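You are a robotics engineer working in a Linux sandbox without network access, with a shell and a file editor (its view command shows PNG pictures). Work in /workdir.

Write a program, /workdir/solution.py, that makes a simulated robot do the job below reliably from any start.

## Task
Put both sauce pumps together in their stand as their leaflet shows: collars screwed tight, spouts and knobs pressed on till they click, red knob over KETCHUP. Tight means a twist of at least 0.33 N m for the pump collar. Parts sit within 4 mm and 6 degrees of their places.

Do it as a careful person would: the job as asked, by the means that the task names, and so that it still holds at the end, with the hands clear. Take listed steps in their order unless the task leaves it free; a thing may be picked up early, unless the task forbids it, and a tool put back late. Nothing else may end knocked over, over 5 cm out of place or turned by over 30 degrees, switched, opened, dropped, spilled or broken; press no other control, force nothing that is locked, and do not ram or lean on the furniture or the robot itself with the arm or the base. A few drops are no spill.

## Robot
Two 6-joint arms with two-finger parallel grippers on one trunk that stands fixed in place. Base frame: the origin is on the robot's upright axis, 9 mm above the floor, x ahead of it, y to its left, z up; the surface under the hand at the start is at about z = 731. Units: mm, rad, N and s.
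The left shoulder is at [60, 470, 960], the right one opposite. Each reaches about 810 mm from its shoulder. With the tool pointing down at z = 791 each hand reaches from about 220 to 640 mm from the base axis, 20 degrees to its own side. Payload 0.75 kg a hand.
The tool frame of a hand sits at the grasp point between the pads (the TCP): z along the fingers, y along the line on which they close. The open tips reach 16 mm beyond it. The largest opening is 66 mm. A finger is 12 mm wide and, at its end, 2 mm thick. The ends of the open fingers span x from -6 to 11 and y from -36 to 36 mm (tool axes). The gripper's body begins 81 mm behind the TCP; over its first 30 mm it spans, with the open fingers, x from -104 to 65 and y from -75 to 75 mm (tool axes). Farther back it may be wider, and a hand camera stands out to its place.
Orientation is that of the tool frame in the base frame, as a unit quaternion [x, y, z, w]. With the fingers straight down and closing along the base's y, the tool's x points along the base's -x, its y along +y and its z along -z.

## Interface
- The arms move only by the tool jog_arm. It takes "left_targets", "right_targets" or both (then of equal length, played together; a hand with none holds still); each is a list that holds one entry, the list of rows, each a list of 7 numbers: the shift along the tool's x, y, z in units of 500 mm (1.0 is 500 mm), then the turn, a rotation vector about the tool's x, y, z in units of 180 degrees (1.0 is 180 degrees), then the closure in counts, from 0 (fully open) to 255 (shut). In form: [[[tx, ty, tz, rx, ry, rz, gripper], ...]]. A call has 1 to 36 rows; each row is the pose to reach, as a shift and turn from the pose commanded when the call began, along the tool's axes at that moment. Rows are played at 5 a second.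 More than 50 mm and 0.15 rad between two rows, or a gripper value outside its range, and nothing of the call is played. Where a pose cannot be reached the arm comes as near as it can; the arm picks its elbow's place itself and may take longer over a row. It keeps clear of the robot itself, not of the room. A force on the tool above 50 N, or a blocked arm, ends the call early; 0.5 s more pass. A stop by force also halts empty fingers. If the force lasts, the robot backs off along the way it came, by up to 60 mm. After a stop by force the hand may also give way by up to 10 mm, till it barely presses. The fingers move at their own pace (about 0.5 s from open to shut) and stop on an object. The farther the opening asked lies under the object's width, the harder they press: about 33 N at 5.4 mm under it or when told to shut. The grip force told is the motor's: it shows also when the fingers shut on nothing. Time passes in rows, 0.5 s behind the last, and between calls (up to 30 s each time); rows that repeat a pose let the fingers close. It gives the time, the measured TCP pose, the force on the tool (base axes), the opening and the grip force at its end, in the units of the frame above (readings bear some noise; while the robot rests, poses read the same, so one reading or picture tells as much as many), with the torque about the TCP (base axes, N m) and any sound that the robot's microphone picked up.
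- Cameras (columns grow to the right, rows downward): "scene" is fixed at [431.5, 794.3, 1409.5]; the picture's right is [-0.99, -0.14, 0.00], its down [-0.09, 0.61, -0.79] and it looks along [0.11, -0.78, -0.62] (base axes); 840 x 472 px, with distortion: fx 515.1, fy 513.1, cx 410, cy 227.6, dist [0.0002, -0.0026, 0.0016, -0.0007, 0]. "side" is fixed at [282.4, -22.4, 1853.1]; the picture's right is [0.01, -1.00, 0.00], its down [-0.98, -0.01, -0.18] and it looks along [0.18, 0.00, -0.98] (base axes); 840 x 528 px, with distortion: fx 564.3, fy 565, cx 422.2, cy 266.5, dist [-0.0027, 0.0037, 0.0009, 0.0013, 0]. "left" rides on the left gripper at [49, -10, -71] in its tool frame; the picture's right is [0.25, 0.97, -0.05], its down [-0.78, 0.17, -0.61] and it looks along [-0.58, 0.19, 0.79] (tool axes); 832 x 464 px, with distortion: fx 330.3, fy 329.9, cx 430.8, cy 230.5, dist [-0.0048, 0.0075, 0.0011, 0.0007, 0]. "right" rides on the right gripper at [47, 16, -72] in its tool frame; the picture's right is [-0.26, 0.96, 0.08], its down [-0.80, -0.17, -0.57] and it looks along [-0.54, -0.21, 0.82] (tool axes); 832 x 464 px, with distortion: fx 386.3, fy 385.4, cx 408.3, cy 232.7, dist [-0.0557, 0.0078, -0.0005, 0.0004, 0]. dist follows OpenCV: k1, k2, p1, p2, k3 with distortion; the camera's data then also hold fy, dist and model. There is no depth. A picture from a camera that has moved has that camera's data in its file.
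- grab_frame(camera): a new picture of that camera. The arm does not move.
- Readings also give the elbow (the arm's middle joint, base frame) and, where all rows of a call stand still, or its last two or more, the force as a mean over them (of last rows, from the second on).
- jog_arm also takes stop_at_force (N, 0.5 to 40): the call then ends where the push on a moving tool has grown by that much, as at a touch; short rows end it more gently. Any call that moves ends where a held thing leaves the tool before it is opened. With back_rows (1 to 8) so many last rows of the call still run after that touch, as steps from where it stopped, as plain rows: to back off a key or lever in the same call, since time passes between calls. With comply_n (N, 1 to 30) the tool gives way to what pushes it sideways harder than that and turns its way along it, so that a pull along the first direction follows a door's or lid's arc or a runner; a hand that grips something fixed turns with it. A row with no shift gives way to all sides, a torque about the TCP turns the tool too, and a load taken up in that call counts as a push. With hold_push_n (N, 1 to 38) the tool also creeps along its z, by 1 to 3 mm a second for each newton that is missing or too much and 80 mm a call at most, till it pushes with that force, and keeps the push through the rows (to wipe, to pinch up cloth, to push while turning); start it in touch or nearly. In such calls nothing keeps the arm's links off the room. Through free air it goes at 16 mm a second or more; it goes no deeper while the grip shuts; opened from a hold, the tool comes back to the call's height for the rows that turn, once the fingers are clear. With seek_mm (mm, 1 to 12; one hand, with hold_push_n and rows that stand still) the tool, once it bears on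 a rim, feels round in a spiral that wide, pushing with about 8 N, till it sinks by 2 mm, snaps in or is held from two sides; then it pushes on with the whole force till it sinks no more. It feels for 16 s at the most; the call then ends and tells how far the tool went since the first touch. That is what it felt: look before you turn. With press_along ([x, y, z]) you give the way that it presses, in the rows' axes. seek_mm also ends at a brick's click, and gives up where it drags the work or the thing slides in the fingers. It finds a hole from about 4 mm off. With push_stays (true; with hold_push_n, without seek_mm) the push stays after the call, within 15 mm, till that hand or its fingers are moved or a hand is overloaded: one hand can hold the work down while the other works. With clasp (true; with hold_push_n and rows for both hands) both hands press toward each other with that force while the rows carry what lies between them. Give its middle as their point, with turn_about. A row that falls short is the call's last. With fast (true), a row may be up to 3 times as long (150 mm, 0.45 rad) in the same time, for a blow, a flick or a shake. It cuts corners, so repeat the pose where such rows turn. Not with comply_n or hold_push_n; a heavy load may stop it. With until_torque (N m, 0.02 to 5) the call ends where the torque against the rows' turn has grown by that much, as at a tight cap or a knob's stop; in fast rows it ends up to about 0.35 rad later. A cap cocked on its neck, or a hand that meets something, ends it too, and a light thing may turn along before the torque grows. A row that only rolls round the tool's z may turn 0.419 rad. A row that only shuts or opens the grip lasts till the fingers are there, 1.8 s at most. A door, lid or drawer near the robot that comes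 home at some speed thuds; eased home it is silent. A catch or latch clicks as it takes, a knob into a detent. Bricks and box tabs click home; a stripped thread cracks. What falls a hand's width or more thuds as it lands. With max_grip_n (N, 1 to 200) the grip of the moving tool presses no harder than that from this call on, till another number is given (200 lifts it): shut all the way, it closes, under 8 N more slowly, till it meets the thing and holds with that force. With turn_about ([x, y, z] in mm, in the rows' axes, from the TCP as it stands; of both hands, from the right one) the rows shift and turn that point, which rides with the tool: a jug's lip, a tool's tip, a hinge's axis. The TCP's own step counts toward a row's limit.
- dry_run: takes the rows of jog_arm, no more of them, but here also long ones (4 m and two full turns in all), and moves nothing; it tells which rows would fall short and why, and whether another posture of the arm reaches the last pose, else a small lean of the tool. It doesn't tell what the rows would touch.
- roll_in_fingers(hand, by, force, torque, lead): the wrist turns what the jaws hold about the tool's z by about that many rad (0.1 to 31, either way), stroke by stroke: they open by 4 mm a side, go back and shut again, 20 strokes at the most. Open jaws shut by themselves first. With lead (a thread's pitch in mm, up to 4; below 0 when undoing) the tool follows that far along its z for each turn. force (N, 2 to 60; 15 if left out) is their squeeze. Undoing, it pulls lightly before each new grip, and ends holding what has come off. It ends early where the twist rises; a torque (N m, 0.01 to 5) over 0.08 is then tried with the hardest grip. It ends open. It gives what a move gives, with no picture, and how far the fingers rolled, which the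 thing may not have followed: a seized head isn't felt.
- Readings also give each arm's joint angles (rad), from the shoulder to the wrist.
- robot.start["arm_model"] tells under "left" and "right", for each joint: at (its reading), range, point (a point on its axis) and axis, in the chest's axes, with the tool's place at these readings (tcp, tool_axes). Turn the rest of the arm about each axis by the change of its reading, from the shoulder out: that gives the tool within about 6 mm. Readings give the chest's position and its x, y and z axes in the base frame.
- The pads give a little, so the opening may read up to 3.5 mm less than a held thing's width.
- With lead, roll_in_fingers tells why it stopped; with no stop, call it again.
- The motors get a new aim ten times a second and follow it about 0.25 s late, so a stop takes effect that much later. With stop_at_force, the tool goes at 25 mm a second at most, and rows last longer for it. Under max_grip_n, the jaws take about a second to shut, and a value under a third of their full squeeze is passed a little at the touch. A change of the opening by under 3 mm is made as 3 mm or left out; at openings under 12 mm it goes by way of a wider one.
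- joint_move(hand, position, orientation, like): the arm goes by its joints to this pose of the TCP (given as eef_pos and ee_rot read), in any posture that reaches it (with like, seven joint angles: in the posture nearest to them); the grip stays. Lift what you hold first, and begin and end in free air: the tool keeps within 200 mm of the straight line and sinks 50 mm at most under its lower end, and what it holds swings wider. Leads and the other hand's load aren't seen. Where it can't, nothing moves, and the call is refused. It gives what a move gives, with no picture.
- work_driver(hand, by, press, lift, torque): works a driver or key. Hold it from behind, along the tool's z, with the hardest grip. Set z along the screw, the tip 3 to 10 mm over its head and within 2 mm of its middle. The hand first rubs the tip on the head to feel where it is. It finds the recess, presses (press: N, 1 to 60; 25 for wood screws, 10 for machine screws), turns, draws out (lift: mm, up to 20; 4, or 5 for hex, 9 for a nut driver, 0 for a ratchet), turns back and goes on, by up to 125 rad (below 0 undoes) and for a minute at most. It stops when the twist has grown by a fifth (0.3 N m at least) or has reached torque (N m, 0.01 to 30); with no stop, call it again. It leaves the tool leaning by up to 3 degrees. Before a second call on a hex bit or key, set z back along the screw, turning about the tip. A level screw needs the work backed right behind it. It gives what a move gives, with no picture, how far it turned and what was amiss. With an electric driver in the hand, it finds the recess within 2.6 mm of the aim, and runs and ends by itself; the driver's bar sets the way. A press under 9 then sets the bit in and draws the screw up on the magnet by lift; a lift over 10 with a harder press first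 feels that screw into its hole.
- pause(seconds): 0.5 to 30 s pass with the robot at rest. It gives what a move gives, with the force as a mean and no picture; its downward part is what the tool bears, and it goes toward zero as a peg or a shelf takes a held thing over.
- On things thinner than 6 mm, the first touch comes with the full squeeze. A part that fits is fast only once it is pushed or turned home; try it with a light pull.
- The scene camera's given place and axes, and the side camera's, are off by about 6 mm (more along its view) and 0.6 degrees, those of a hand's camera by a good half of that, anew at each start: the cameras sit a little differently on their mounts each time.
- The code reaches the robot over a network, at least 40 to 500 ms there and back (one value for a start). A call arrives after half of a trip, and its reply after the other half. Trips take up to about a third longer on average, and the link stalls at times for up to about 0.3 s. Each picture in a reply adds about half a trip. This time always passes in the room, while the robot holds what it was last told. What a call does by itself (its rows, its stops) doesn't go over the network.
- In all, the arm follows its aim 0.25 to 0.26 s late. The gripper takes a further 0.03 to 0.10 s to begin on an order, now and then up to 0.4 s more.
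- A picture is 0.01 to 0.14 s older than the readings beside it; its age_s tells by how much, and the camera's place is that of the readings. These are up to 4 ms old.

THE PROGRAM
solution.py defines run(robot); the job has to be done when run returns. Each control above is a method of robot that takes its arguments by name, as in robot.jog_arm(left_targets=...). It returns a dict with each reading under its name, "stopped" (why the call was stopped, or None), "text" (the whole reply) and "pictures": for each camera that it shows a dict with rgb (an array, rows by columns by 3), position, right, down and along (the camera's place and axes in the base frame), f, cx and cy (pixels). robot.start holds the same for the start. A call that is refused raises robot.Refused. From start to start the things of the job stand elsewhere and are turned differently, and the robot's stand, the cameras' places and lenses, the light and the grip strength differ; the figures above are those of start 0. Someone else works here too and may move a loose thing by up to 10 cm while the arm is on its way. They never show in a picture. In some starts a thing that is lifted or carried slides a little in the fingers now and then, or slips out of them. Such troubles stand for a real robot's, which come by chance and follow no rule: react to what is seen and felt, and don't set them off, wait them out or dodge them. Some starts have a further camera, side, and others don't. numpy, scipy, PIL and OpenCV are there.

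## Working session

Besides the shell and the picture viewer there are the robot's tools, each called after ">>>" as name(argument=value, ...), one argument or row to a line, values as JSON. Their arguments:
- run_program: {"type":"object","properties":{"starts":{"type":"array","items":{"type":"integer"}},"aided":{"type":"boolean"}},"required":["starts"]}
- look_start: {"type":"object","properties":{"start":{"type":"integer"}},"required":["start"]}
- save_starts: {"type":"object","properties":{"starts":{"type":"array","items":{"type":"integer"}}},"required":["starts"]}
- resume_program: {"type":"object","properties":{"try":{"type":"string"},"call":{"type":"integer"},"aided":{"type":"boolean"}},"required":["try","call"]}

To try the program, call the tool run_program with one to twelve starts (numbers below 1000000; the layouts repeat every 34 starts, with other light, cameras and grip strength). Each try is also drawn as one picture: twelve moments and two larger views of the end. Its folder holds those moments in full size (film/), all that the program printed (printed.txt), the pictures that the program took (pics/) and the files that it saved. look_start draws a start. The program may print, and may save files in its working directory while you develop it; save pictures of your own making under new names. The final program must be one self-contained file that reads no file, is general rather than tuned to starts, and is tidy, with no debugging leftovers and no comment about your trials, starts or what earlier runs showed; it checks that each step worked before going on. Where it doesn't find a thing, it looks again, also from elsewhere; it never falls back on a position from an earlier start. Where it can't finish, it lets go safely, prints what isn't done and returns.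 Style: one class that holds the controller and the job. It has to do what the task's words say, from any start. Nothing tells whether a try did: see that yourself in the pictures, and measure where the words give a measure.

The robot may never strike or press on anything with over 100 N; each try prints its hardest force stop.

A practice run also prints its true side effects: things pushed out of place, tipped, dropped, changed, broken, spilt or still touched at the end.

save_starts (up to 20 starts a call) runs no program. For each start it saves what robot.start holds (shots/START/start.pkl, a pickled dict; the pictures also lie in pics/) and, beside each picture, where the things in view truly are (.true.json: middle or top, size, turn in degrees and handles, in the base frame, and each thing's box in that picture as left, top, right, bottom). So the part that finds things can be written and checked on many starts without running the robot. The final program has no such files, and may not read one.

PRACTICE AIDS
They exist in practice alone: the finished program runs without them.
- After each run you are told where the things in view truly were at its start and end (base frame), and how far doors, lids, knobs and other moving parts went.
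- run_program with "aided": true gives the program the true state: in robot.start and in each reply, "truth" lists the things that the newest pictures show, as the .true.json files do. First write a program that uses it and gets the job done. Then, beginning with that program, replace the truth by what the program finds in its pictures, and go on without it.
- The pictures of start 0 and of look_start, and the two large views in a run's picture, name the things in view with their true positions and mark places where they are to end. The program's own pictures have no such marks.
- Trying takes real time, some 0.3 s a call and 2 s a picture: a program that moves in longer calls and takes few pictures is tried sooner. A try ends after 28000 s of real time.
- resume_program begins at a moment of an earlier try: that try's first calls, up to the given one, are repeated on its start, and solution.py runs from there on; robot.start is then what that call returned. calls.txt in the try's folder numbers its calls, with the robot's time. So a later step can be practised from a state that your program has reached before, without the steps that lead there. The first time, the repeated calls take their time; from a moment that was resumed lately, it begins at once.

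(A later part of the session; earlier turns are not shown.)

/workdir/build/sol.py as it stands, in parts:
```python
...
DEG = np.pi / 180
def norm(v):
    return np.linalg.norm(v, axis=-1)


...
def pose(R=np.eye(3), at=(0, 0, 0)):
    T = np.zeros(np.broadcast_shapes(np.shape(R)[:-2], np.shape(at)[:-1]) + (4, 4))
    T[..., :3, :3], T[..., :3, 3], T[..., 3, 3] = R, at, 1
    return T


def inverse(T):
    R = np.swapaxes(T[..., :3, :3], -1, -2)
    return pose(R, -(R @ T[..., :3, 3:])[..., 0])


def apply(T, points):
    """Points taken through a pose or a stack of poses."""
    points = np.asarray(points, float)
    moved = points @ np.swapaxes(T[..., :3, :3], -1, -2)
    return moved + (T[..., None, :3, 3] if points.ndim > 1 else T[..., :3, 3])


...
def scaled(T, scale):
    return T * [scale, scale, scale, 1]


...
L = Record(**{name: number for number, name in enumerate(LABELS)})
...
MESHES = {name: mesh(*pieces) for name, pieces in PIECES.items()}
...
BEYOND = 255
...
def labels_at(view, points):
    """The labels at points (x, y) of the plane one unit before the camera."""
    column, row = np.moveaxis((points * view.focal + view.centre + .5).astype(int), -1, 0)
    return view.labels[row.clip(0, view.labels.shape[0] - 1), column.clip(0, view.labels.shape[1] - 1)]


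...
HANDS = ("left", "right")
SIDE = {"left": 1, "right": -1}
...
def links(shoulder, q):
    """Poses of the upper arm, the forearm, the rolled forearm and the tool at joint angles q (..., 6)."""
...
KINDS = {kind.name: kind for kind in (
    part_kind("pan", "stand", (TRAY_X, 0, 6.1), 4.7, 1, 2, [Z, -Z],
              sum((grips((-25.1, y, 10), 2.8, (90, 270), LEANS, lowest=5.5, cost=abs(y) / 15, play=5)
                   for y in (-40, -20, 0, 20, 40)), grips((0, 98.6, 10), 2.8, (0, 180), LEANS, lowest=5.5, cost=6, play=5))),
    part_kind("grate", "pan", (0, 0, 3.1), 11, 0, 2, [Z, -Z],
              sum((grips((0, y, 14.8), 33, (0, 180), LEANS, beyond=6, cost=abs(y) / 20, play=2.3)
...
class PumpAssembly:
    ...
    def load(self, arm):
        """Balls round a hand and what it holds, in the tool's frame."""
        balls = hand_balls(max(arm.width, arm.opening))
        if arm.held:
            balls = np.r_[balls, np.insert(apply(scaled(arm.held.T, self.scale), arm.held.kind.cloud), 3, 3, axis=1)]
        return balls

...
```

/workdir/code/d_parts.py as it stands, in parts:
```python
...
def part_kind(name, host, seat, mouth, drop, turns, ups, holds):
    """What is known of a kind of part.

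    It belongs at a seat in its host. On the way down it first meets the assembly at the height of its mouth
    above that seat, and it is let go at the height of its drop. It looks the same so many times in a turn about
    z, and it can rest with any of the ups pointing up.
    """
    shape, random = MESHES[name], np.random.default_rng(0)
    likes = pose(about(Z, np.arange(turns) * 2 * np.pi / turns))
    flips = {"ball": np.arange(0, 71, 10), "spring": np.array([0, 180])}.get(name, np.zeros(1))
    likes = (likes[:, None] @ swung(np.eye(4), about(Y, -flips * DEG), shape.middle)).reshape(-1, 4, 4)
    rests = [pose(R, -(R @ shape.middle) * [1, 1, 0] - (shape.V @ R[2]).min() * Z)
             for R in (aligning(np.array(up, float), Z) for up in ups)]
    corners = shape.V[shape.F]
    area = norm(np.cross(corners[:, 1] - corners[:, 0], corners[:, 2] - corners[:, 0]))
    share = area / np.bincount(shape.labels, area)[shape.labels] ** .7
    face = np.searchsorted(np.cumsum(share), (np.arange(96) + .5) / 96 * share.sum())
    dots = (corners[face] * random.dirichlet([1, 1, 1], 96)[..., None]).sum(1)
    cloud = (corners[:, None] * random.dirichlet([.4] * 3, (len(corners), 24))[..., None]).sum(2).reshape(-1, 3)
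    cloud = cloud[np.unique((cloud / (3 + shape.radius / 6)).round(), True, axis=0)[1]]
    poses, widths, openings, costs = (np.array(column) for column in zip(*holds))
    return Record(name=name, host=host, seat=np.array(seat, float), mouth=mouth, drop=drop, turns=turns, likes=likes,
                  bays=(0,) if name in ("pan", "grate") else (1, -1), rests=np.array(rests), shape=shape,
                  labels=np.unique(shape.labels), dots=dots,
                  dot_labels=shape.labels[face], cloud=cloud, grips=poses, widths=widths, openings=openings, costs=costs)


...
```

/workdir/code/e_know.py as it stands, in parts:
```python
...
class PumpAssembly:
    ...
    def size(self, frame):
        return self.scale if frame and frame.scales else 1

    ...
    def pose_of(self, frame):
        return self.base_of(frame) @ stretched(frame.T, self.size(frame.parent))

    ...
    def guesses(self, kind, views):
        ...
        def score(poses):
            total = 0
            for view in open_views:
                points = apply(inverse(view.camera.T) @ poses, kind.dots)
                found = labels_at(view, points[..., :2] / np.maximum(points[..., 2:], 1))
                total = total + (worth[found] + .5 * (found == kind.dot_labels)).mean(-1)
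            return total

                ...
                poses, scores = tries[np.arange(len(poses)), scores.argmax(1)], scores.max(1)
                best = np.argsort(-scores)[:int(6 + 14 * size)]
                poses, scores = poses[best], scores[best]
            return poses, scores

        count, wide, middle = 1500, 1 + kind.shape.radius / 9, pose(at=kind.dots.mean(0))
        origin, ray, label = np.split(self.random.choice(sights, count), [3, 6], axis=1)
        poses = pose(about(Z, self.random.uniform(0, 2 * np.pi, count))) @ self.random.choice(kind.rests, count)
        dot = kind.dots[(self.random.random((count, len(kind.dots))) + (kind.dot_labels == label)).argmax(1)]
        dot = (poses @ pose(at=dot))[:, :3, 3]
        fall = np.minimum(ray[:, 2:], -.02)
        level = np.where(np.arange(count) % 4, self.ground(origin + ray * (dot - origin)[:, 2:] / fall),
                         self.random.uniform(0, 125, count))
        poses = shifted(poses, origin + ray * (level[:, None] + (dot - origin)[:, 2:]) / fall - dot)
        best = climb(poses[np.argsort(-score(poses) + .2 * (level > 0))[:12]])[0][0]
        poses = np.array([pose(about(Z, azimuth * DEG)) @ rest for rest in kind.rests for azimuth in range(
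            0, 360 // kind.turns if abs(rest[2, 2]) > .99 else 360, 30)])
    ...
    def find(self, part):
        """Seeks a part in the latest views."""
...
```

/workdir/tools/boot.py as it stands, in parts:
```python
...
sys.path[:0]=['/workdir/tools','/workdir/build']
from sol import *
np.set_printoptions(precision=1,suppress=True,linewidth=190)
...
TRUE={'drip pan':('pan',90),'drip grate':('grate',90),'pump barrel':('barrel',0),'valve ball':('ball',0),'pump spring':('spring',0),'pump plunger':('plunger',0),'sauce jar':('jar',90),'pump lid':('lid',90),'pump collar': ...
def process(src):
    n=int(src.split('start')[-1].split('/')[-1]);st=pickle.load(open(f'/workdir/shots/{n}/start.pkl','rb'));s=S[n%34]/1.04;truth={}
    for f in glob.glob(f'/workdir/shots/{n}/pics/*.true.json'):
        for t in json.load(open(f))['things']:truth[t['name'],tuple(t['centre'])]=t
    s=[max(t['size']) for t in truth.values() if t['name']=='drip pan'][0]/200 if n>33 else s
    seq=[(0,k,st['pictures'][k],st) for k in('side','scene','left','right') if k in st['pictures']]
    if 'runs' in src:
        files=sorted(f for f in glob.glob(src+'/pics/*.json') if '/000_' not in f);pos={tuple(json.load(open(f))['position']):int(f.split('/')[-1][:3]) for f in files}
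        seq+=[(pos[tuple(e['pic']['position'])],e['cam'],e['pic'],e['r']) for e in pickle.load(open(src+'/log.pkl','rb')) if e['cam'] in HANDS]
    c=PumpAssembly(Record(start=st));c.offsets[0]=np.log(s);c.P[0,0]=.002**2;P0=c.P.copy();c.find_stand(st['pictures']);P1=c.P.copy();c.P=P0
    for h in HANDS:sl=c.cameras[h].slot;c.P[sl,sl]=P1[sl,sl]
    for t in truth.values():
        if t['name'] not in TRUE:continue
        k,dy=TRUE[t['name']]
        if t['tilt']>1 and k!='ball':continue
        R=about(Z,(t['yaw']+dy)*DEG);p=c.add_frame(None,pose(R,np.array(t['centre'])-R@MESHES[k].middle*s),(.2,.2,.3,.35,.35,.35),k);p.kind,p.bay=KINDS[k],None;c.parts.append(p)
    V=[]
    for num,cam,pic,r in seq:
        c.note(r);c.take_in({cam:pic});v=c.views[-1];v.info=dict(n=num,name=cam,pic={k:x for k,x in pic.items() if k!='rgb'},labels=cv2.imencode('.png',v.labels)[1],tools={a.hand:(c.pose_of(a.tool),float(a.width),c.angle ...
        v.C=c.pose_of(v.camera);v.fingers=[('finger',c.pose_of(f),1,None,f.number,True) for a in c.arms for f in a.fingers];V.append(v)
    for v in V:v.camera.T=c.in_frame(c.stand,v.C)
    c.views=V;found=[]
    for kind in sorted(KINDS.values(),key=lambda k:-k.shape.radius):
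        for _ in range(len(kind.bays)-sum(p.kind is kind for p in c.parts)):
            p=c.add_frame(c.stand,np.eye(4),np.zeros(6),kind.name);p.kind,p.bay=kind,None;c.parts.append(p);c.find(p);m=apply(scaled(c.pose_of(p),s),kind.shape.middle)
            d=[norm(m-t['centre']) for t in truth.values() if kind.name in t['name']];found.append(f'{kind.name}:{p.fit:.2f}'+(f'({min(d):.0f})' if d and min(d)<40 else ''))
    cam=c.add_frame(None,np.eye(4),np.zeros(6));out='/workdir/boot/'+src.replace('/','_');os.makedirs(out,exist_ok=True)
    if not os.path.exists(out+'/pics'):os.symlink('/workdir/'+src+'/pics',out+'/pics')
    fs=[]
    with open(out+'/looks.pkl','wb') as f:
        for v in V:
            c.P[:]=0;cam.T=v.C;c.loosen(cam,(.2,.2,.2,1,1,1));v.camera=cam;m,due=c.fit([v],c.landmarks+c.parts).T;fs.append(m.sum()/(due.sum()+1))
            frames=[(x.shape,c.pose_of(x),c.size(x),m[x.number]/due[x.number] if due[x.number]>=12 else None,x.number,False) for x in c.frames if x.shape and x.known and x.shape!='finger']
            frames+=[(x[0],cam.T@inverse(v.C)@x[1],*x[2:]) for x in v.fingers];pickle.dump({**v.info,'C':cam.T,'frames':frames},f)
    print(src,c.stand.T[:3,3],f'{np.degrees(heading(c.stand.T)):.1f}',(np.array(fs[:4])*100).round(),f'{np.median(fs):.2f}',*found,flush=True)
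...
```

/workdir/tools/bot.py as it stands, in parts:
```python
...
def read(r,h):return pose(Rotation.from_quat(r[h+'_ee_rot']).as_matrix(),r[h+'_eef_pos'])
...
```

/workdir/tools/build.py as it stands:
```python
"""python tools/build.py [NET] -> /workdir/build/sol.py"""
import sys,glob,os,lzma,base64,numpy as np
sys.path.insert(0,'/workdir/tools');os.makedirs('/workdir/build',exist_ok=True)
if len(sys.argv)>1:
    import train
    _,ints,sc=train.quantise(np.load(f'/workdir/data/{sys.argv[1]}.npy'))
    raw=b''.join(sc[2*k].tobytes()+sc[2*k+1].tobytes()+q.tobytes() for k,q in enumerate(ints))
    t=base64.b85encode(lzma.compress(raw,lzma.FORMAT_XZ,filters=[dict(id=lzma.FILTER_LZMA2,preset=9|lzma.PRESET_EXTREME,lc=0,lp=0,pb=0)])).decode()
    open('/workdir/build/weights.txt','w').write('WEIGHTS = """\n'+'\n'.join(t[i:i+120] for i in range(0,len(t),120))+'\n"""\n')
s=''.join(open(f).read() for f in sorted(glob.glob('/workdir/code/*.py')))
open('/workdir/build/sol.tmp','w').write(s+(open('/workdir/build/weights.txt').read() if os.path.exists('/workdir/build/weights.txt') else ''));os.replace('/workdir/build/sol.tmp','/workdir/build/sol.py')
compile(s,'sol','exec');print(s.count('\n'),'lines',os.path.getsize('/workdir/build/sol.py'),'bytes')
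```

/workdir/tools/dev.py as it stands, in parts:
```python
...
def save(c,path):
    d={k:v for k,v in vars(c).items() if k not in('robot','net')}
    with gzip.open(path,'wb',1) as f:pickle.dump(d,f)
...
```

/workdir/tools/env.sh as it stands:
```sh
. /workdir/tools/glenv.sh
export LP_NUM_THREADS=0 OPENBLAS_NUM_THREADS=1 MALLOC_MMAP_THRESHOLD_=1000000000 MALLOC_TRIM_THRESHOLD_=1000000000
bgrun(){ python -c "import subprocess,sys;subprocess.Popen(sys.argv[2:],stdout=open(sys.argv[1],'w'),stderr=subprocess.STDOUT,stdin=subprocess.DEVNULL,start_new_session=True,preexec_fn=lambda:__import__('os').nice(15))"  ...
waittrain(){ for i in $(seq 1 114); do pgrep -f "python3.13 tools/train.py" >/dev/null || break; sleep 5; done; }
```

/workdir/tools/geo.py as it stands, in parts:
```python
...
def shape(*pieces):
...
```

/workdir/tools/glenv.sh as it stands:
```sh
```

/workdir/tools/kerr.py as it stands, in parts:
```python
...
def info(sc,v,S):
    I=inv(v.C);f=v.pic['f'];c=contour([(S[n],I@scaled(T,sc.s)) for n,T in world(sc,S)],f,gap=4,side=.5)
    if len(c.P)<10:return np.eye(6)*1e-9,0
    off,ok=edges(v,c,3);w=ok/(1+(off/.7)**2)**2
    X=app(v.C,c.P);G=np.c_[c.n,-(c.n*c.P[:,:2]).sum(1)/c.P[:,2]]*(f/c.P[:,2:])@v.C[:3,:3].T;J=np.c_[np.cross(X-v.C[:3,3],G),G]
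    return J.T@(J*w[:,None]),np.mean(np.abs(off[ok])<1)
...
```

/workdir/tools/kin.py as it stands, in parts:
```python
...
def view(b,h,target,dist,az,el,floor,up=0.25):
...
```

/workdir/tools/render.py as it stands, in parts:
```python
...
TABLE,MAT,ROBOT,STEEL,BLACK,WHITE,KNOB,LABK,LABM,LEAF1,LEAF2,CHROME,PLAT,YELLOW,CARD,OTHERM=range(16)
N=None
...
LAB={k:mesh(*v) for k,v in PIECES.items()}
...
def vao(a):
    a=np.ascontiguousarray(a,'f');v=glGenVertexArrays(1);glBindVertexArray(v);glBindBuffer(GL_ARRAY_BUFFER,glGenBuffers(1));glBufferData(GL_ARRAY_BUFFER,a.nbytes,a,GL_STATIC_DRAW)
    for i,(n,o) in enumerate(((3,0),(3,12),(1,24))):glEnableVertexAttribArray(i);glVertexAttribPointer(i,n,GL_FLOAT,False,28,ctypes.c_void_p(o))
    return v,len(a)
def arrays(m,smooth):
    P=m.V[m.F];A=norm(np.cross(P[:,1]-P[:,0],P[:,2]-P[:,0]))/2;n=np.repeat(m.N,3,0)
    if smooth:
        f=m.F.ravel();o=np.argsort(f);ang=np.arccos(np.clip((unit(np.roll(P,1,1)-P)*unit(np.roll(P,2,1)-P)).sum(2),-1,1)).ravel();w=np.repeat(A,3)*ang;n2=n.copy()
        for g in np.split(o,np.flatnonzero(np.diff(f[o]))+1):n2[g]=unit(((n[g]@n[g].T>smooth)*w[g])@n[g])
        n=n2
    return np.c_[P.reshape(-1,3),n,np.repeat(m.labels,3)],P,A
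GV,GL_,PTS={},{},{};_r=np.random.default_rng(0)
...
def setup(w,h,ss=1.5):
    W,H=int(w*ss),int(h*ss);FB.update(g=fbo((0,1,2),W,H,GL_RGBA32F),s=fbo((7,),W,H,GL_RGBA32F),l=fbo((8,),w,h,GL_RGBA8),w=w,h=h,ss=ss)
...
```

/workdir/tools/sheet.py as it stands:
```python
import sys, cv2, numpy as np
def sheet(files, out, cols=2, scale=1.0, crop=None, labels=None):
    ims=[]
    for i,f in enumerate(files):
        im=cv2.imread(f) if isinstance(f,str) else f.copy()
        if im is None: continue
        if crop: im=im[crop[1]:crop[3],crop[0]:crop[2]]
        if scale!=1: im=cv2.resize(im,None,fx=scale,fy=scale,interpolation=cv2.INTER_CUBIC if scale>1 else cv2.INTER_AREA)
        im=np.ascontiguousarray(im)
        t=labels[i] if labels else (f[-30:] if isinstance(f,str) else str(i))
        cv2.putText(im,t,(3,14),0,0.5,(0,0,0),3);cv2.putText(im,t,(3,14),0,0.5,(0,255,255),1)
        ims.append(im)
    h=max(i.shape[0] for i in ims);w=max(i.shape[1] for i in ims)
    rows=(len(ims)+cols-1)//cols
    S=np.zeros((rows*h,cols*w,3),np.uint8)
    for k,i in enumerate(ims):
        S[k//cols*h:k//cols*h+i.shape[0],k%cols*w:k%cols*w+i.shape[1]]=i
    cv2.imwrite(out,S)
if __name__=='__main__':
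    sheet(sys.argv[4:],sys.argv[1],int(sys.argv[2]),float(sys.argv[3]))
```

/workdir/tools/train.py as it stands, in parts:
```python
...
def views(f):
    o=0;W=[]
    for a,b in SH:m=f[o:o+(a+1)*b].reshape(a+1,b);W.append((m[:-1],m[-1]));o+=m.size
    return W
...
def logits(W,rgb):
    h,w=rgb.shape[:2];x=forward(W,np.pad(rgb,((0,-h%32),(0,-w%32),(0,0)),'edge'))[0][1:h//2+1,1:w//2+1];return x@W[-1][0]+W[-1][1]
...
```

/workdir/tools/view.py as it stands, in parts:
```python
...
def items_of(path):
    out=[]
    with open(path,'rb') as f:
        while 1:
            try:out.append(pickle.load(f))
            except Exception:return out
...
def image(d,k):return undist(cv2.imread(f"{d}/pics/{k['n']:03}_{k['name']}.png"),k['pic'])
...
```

View /workdir/v/a.png

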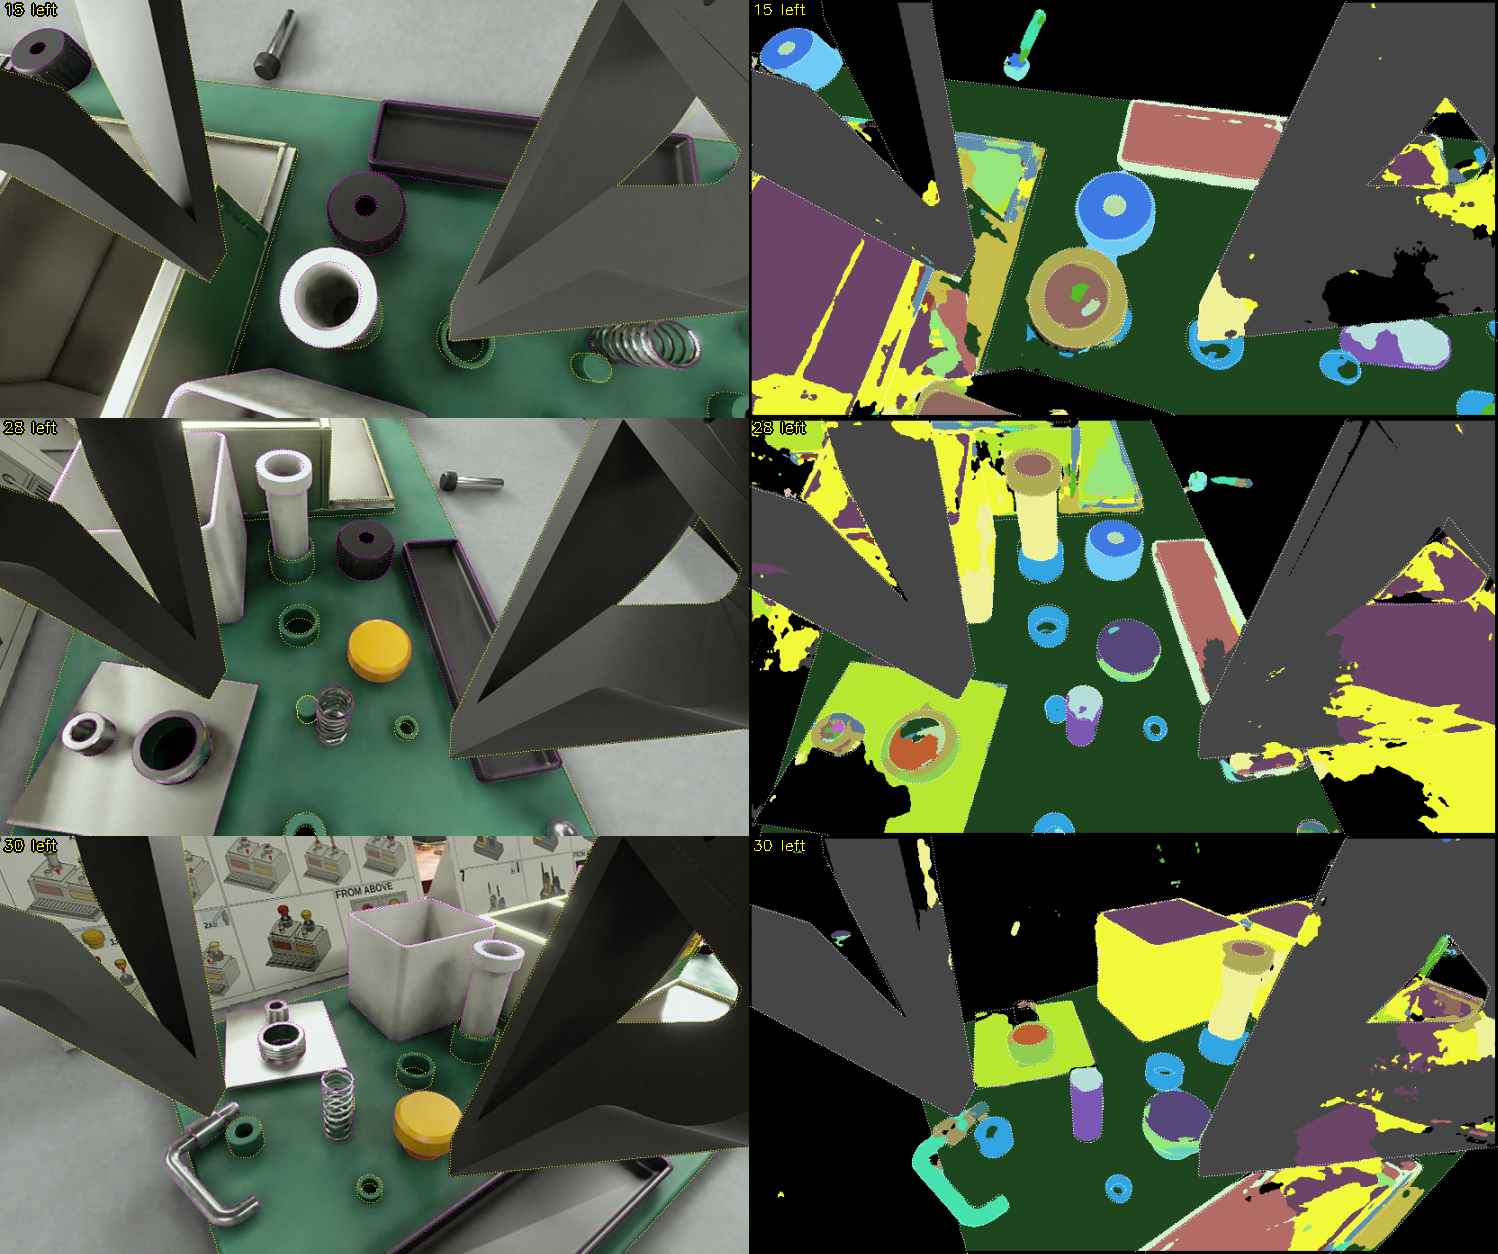

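```bash
cd /workdir; . tools/env.sh; sed -n 57,75p tools/render.py | cut -c1-260; python - <<'EOF'
p='/workdir/code/e_know.py';s=open(p).read()
s=s.replace("""                points = apply(inverse(view.camera.T) @ poses, kind.dots)
                found = labels_at(view, points[..., :2] / np.maximum(points[..., 2:], 1))
                total = total + (worth[found] + .5 * (found == kind.dot_labels)).mean(-1)
""","""                M = inverse(view.camera.T) @ poses
                points = apply(M, kind.dots)
                found = labels_at(view, points[..., :2] / np.maximum(points[..., 2:], 1))
                front = inverse(M)[..., :3, 3] @ kind.shape.N[kind.faces].T > kind.shape.D[kind.faces]
                named = front & (found == kind.shape.labels[kind.faces])
                total = total + worth[found].mean(-1) + .6 * named.sum(-1) / (front.sum(-1) + 1)
""").replace("(kind.dot_labels == label)","(kind.shape.labels[kind.faces] == label)")
open(p,'w').write(s)
p='/workdir/code/d_parts.py';s=open(p).read()
s=s.replace("dot_labels=shape.labels[face]","faces=face")
open(p,'w').write(s)
EOF
python tools/build.py
cat > tools/gl.py <<'EOF'
"""Label pictures of the solution's own meshes, by OpenGL."""
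import sys,numpy as np
sys.path[:0]=['/workdir/tools','/workdir/build']
import render,sol
for k,m in sol.MESHES.items():render.LAB[k]=m;render.GL_[k]=render.vao(render.arrays(m,0)[0])
render.setup(864,544,.1)
def labels(items,C,p,shape):return render.labels([(k,T,0) for k,T in items],C,p['f'],p['cx'],p['cy'])[:shape[0],:shape[1]]
EOF
python - <<'EOF'
p='/workdir/tools/boot.py';s=open(p).read()
s=s.replace("from sol import *","import gl\nfrom sol import *\nCHROME=[L.tube,L.hub,L.plug,L.rod,L.neck,L.socket,L.ball,L.spring,L.spring_end,L.socket_in,L.piston,L.grate_side]")
s=s.replace("def process(src):","""def find2(c,p,near):
    kind=p.kind;V=c.views;p.known=False
    if kind.name not in('spout','plunger','spring','ball'):return c.find(p)
    sh=MESHES['m']=Record(**{**vars(kind.shape),'labels':kind.shape.labels*0+L.tube});p.shape='m';p.kind=Record(**{**vars(kind),'shape':sh,'labels':[L.tube]});c.views=[]
    items=[(x.shape,scaled(c.pose_of(x),c.size(x))) for x in c.frames if x.shape and x.known and x.shape!='finger']
    for v in V:
        r=gl.labels(items+[x[:2] for x in v.fingers],v.C,v.info['pic'],v.labels.shape);busy=cv2.dilate((r>L.holder).astype('u1'),np.ones((5,5),'u1'))>0
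        lab=np.where(np.isin(v.labels,CHROME+[L.collar,L.collar_top]*(kind.name=='plunger')),L.tube,v.labels)
        if near is not None:
            P=apply(inverse(v.C),near);u=P[:2]/max(P[2],1)*v.focal+v.centre;yy,xx=np.ogrid[:lab.shape[0],:lab.shape[1]];busy|=np.hypot(xx-u[0],yy-u[1])>(sh.radius*1.5+15)*v.focal/max(P[2],50)
        c.views.append(Record(**{**vars(v),'labels':np.where(busy,BEYOND,lab).astype('u1')}))
    c.find(p);c.views=V;p.kind,p.shape=kind,kind.name;p.known=p.fit>.42
def process(src):""")
s=s.replace("c.parts.append(p);c.find(p);","near=[t['centre'] for t in truth.values() if kind.name in t['name'] and all(norm(apply(scaled(c.pose_of(q),s),kind.shape.middle)-t['centre'])>15 for q in c.parts if q.kind is kind and q.known)];c.parts.append(p);find2(c,p,np.array(near[0]) if near and not _ else None);")
s=s.replace("    for t in truth.values():\n        if t['name'] not in TRUE","    if abs(c.stand.T[0,3]-580)>80:c.stand.T=pose(at=np.mean([t['centre'] for t in truth.values() if 'lid' in t['name']],0)-[65,0,12])\n    for t in truth.values():\n        if t['name'] not in TRUE")
s=s.replace("'C':cam.T,","'C':cam.T,'quality':(fs[-1],due.sum()),'missing':[p.kind.name for p in c.parts if not p.known],")
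open(p,'w').write(s)
EOF
(python tools/boot.py runs/006_start3 runs/006_start6 runs/010_start10 runs/010_start17 runs/010_start23 $(for i in $(seq 42 53); do echo shots/$i; done) > /tmp/b1.log 2>&1 &) ; python tools/boot.py $(for i in $(seq 0 41); do echo shots/$i; done) | cut -c7-150 | sed 's/\[[^]]*\]//' | awk 'NR%2==1'; sleep 45; cat /tmp/b1.log | head -8
```

```text
def vao(a):
    a=np.ascontiguousarray(a,'f');v=glGenVertexArrays(1);glBindVertexArray(v);glBindBuffer(GL_ARRAY_BUFFER,glGenBuffers(1));glBufferData(GL_ARRAY_BUFFER,a.nbytes,a,GL_STATIC_DRAW)
    for i,(n,o) in enumerate(((3,0),(3,12),(1,24))):glEnableVertexAttribArray(i);glVertexAttribPointer(i,n,GL_FLOAT,False,28,ctypes.c_void_p(o))
    return v,len(a)
def arrays(m,smooth):
    P=m.V[m.F];A=norm(np.cross(P[:,1]-P[:,0],P[:,2]-P[:,0]))/2;n=np.repeat(m.N,3,0)
    if smooth:
        f=m.F.ravel();o=np.argsort(f);ang=np.arccos(np.clip((unit(np.roll(P,1,1)-P)*unit(np.roll(P,2,1)-P)).sum(2),-1,1)).ravel();w=np.repeat(A,3)*ang;n2=n.copy()
        for g in np.split(o,np.flatnonzero(np.diff(f[o]))+1):n2[g]=unit(((n[g]@n[g].T>smooth)*w[g])@n[g])
        n=n2
    return np.c_[P.reshape(-1,3),n,np.repeat(m.labels,3)],P,A
GV,GL_,PTS={},{},{};_r=np.random.default_rng(0)
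for k in VIS:
    m=mesh(*VIS[k]);a,P,A=arrays(m,.85)
    for x,y,r,top,deep in {'lid':[(NECK_X,0,14.8,24.6,22),(SOCKET_X,0,6.2,22.5,12)],'barrel':[(0,0,12.3,95,40)],'collar':[(0,0,7.1,26.5,3)],'knob':[(0,0,6.6,0,-12)],**{f'holder{j}':[(x,y,i+.3,h,10)] for j,(x,y,o,i,h) in enumerate(HOLDERS)}}.get(k,[]):
        ins=(np.hypot(a[:,0]-x,a[:,1]-y)<r)&((a[:,2]<20)|(k!='knob'));a[ins,3:6]*=np.exp((a[ins,2:3]-top)/deep)
    GV[k]=vao(a);GL_[k]=vao(arrays(LAB[k],0)[0])
    if k in('table','mat','foot','platform','upper arm'):continue
    i=_r.choice(len(A),int(A.sum()/(2.2 if not k.startswith(('leaf','fore','palm','stand','jar')) else 4 if not k.startswith('leaf') else 10)),p=A/A.sum());p=(P[i]*_r.dirichlet([1,1,1],len(i))[...,None]).sum(1);n=m.N[i]
1461 lines 406397 bytes
0  -6.1 [58. 53.  8. 62.] 0.56 grate:0.56(4) spout:0.34(10) spout:0.61 collar:0.63 knob:0.50 knob:0.46
2  -6.7 [67. 48. 60. 58.] 0.59 spout:0.71(5) spout:0.48 collar:0.44 knob:0.64 knob:0.46
4  -0.7 [63. 54. 63. 57.] 0.60 spout:0.68(1) spout:0.64 collar:0.66 knob:0.76 knob:0.62
6  0.8 [56. 61. 64. 50.] 0.58 spout:0.49(5) spout:0.42 collar:0.65 knob:0.65 knob:0.76
8  -5.5 [63. 55. 55. 57.] 0.56 spout:0.59(2) spout:0.71 collar:0.61 knob:0.70 knob:0.68
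10  -0.1 [57. 40. 63. 61.] 0.59 grate:0.62(1) spout:0.70(5) spout:0.59 collar:0.43 knob:0.68 knob:0.68
12  4.0 [60. 52. 65. 62.] 0.61 grate:0.58(4) spout:0.45(2) spout:0.38 collar:0.65 knob:0.70 knob:0.78
14  4.7 [67. 57. 65. 45.] 0.61 spout:0.69(2) spout:0.40 collar:0.63 knob:0.73 knob:0.72
16  2.5 [59. 58. 65. 56.] 0.59 spout:0.30(9) spout:0.69 collar:0.61 knob:0.61 knob:0.61
18  3.4 [35. 52. 65. 58.] 0.55 spout:0.57(1) spout:0.58 collar:0.62 knob:0.54 knob:0.61
20  -5.0 [34. 56. 65. 58.] 0.57 spout:0.47(0) spout:0.45 collar:0.57 knob:0.72 knob:0.67
22  1.5 [63. 60. 66. 60.] 0.61 spout:0.56(5) spout:0.30 collar:0.53 knob:0.75 knob:0.66
24  4.9 [41. 61. 68. 62.] 0.61 spout:0.37(6) spout:0.63(2) collar:0.67 knob:0.60 knob:0.45
26  5.0 [64. 60. 66. 54.] 0.62 spout:0.38(5) spout:0.59 collar:0.64 knob:0.78 knob:0.22
28  3.9 [59. 45. 59. 58.] 0.58 spout:0.65(4) spout:0.24 collar:0.63 knob:0.47 knob:0.73
30  4.6 [55.  7. 52. 54.] 0.53 spout:0.02 spout:0.23 collar:0.53 knob:0.49 knob:0.46
32  -3.0 [59. 57. 65. 61.] 0.60 spout:0.32 spout:0.37 collar:0.71 knob:0.67 knob:0.83
34  -5.9 [60. 59. 67. 63.] 0.61 grate:0.83(1) spout:0.55(4) spout:0.68 collar:0.68 knob:0.79 knob:0.53
36  -6.7 [66. 55. 57. 58.] 0.58 spout:0.65(1) spout:0.27 collar:0.56 knob:0.62 knob:0.62
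38  -0.6 [64. 52. 69. 54.] 0.59 spout:0.67(1) spout:0.58 collar:0.68 knob:0.76 knob:0.59
40  0.8 [58. 59. 64. 57.] 0.58 spout:0.61(3) spout:0.34 collar:0.75 knob:0.72 knob:0.80
runs/006_start3 [630.  -22.2 746.2] 2.1 [60. 47. 55. 55.] 0.42 spout:0.53(0) spout:0.54 plunger:0.55(0) collar:0.49 knob:0.68 knob:0.58
runs/006_start6 [567.5 -31.8 759.5] 0.9 [55. 61. 63. 52.] 0.46 spout:0.49(1) spout:0.12 collar:0.67 knob:0.64 knob:0.62
runs/010_start10 [608.3  -0.4 755.6] -0.1 [57. 38. 58. 50.] 0.00 grate:0.60(1) spout:0.62(6) spout:0.64 collar:0.52 knob:0.68 knob:0.60
runs/010_start17 [593.2 -68.2 754. ] 1.3 [50. 52. 61. 52.] 0.00 spout:0.57(2) spout:0.38 collar:0.52 knob:0.76 knob:0.21
runs/010_start23 [548.1 -23.  744.4] -4.3 [39. 53. 60. 53.] 0.00 spout:0.72(1) spout:0.66 collar:0.55(1) collar:0.58 knob:0.64 knob:0.14
shots/42 [601.3 -21.3 750.8] -5.5 [58. 57. 60. 58.] 0.58 spout:0.61(2) spout:0.63 collar:0.63 knob:0.40 knob:0.73
shots/43 [ 561.  -129.8  750.8] -0.9 [26.  5. 69. 59.] 0.43 spout:0.49(7) spout:0.31 collar:0.17 knob:0.53 knob:0.11
shots/44 [608.   -0.1 755.7] -0.1 [62. 46. 64. 65.] 0.63 grate:0.74(2) spout:0.43(5) spout:0.41 collar:0.38 knob:0.64 knob:0.71
```

```bash
cd /workdir; . tools/env.sh; cat > tools/label.py <<'EOF'
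"""python tools/label.py NET FOLDER... : looks.pkl -> data/real/*.npy (rgb+label, upright) and *.idx"""
import sys,os,pickle,glob,numpy as np,cv2
sys.path[:0]=['/workdir/tools','/workdir/build']
import gl,train,view
from sol import *
from sheet import sheet
W=train.views(np.load(f'/workdir/data/{sys.argv[1]}.npy'));os.makedirs('/workdir/data/real',exist_ok=True);rng=np.random.default_rng(0)
def grow(m,r):return cv2.distanceTransform((~m).astype('u1'),cv2.DIST_L2,3)<=r
DARK=[L.pan,L.pan_in,L.collar,L.collar_top,L.collar_in,L.piston,L.well,L.neck_in,L.socket_in,L.bore,L.grate,L.jar_in]
CHROME=[L.tube,L.hub,L.plug,L.rod,L.neck,L.socket,L.ball,L.spring,L.spring_end,L.socket_in,L.piston,L.grate_side]
def make(bgr,k):
    p,C=k['pic'],k['C'];sh=bgr.shape[:2];hand=k['name'] in HANDS;rgb=np.ascontiguousarray(bgr[...,::-1]);qt=round(np.arctan2(p['right'][2],-p['down'][2])/(90*DEG))
    z=np.rot90(train.logits(W,np.ascontiguousarray(np.rot90(rgb,qt))),-qt);z=cv2.resize(np.ascontiguousarray(z),sh[::-1]);net=z.argmax(2)
    items=[(f[0],scaled(f[1],f[2])) for f in k['frames'] if f[0]!='leaflets'];lab=gl.labels(items,C,p,sh);arms=[]
    for h,(T,w,q) in k['tools'].items():
        up,fo,_,_=links(np.array([60.,470*SIDE[h],960]),q)
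        if h!=k['name']:arms+=[('palm',T),('forearm',fo),('upper arm',up),('cam',T@pose(at=(55,0,-75)))]
    arm=gl.labels(items+arms,C,p,sh)==L.robot;near=grow(arm,45 if hand else 16)
    if hand:near[:,:170]=near[:,-170:]=1
    s=cv2.GaussianBlur(rgb,(0,0),1.2).astype('f');grey=(np.ptp(s,axis=2)<10+.22*s.max(2))&(s.max(2)<135);own=np.take_along_axis(z,lab[...,None].astype(int),2)[...,0];d=z[...,L.robot]-own
    out=lab.copy();green=(s[...,1]>s[...,0]*1.1+2);ground=(lab==L.mat)|(lab==L.holder);dark=np.isin(lab,DARK);body=grow(arm&(lab!=L.robot),45 if hand else 16);free=(lab!=L.robot)&~grow(lab==L.robot,2.5)
    out[free&body&grey&(lab>L.robot)&(net!=lab)&(arm|(d>-3))]=255
    if not k.get('complete'):out[grow(grow(~grow(~(ground&~green),1.5),1.5),3)&(lab<=L.holder)]=255
    out[free&body&ground&~green]=255
    out[free&(near|(lab==0))&grey&~green&(d>np.where(lab==0,0,np.where(dark,4,1)))&(body|~dark)]=L.robot
    out[free&arm&grey&~green&~dark&((lab<=L.holder)|(d>-2))]=L.robot
    stand=[f for f in k['frames'] if f[0]=='stand'][0];Cs=inverse(stand[1])@C;yy,xx=np.mgrid[:sh[0],:sh[1]];ray=np.dstack([(xx-p['cx'])/p['f'],(yy-p['cy'])/p['f'],xx*0+1])@Cs[:3,:3].T
    t=-Cs[2,3]/np.minimum(ray[...,2],-.01);land=Cs[:2,3]+ray[...,:2]*t[...,None];table=(np.abs(land+(70,0))<(220,490)).all(2)
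    if k.get('missing'):
        ls=sum((list(KINDS[m].labels)+CHROME*(m in('spout','plunger','spring','ball','grate')) for m in k['missing']),[]);out[grow(np.isin(net,ls)&table&~grow(lab>L.robot,3),5 if hand else 3)&(lab<=L.holder)]=255
    for f in k.get('doubt',[]):
        P=apply(inverse(C)@scaled(f[1],f[2]),MESHES[f[0]].middle)
        m=gl.labels([(f[0],scaled(f[1],f[2]))],C,p,sh)>0;out[grow(m,min(8*p['f']/max(P[2],50),40))&(out!=L.robot)]=255
    return np.ascontiguousarray(np.rot90(np.dstack([rgb,out]),qt)),np.rot90(net,qt)
def centres(lab,net):
    imp=cv2.LUT(lab,train.IMP);k=np.ones((3,3),'u1');hi=cv2.dilate(lab,k);b=((hi!=cv2.erode(lab,k))&(hi<255))*cv2.dilate(imp,k)**2+((net!=lab)&(lab<255)&((net>3)|(lab>3)))*np.float32(.06)
    w=cv2.GaussianBlur(cv2.resize(b.astype('f'),None,fx=.125,fy=.125,interpolation=cv2.INTER_AREA),(0,0),5).astype(float)+.008;j=rng.choice(w.size,96,p=(w/w.sum()).ravel());return (np.c_[j%w.shape[1],j//w.shape[1]]*8+4).astype('i2'),w.mean()
if __name__=='__main__':
  for d in sys.argv[2:]:
    K=view.items_of(d+('/clean.pkl' if os.path.exists(d+'/clean.pkl') else '/looks.pkl'));name=os.path.basename(d.rstrip('/'));idx=[]
    for f in glob.glob(f'/workdir/data/real/{name}-*.npy'):os.remove(f)
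    for k in K:
        q,due=k['quality']
        if due>30 and q<(.33 if k['n']==0 else .25):continue
        a,net=make(view.image(d,k),k);c,w=centres(np.ascontiguousarray(a[...,3]),net);f=f"/workdir/data/real/{name}-{k['n']}-{k['name']}.npy";np.save(f,a);idx.append((f,c,w*k.get('weight',1)))
    pickle.dump(idx,open(f'/workdir/data/real/{name}.idx','wb'));print(name,len(idx),'of',len(K),end='; ',flush=True)
EOF
cat > tools/showreal.py <<'EOF'
import sys,glob,numpy as np,cv2
sys.path[:0]=['/workdir/tools'];from view import PAL;from sheet import sheet
PAL[255]=255;fs=sorted(glob.glob('/workdir/data/real/'+sys.argv[1]+'*.npy'));n=int(sys.argv[2]);fs=np.random.default_rng(int(sys.argv[3])).choice(fs,n,replace=False);ims=[]
for f in fs:
    a=np.load(f);a=np.rot90(a) if a.shape[0]>a.shape[1] else a;ims+=[a[:470,:,2::-1],PAL[a[:470,:,3]]]
sheet(ims,'/workdir/v/a.png',4,.55,labels=[f[19:-4] for f in fs for _ in'ab'])
EOF
(python tools/label.py n1 boot/runs_* > /tmp/b1.log 2>&1 &); time python tools/label.py n1 boot/shots_* | tail -c 200; sleep 100; cat /tmp/b1.log; python tools/showreal.py shots 10 1
```

```text
 shots_47 4 of 4; shots_48 4 of 4; shots_49 4 of 4; shots_5 4 of 4; shots_50 3 of 4; shots_51 4 of 4; shots_52 4 of 4; shots_53 4 of 4; shots_6 4 of 4; shots_7 4 of 4; shots_8 4 of 4; shots_9 4 of 4; runs_006_start3 65 of 68; runs_006_start6 71 of 74; runs_010_start10 70 of 74; runs_010_start17 69 of 72; runs_010_start23 71 of 72; 
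real	0m49.633s
user	0m48.071s
sys	0m0.635s
```

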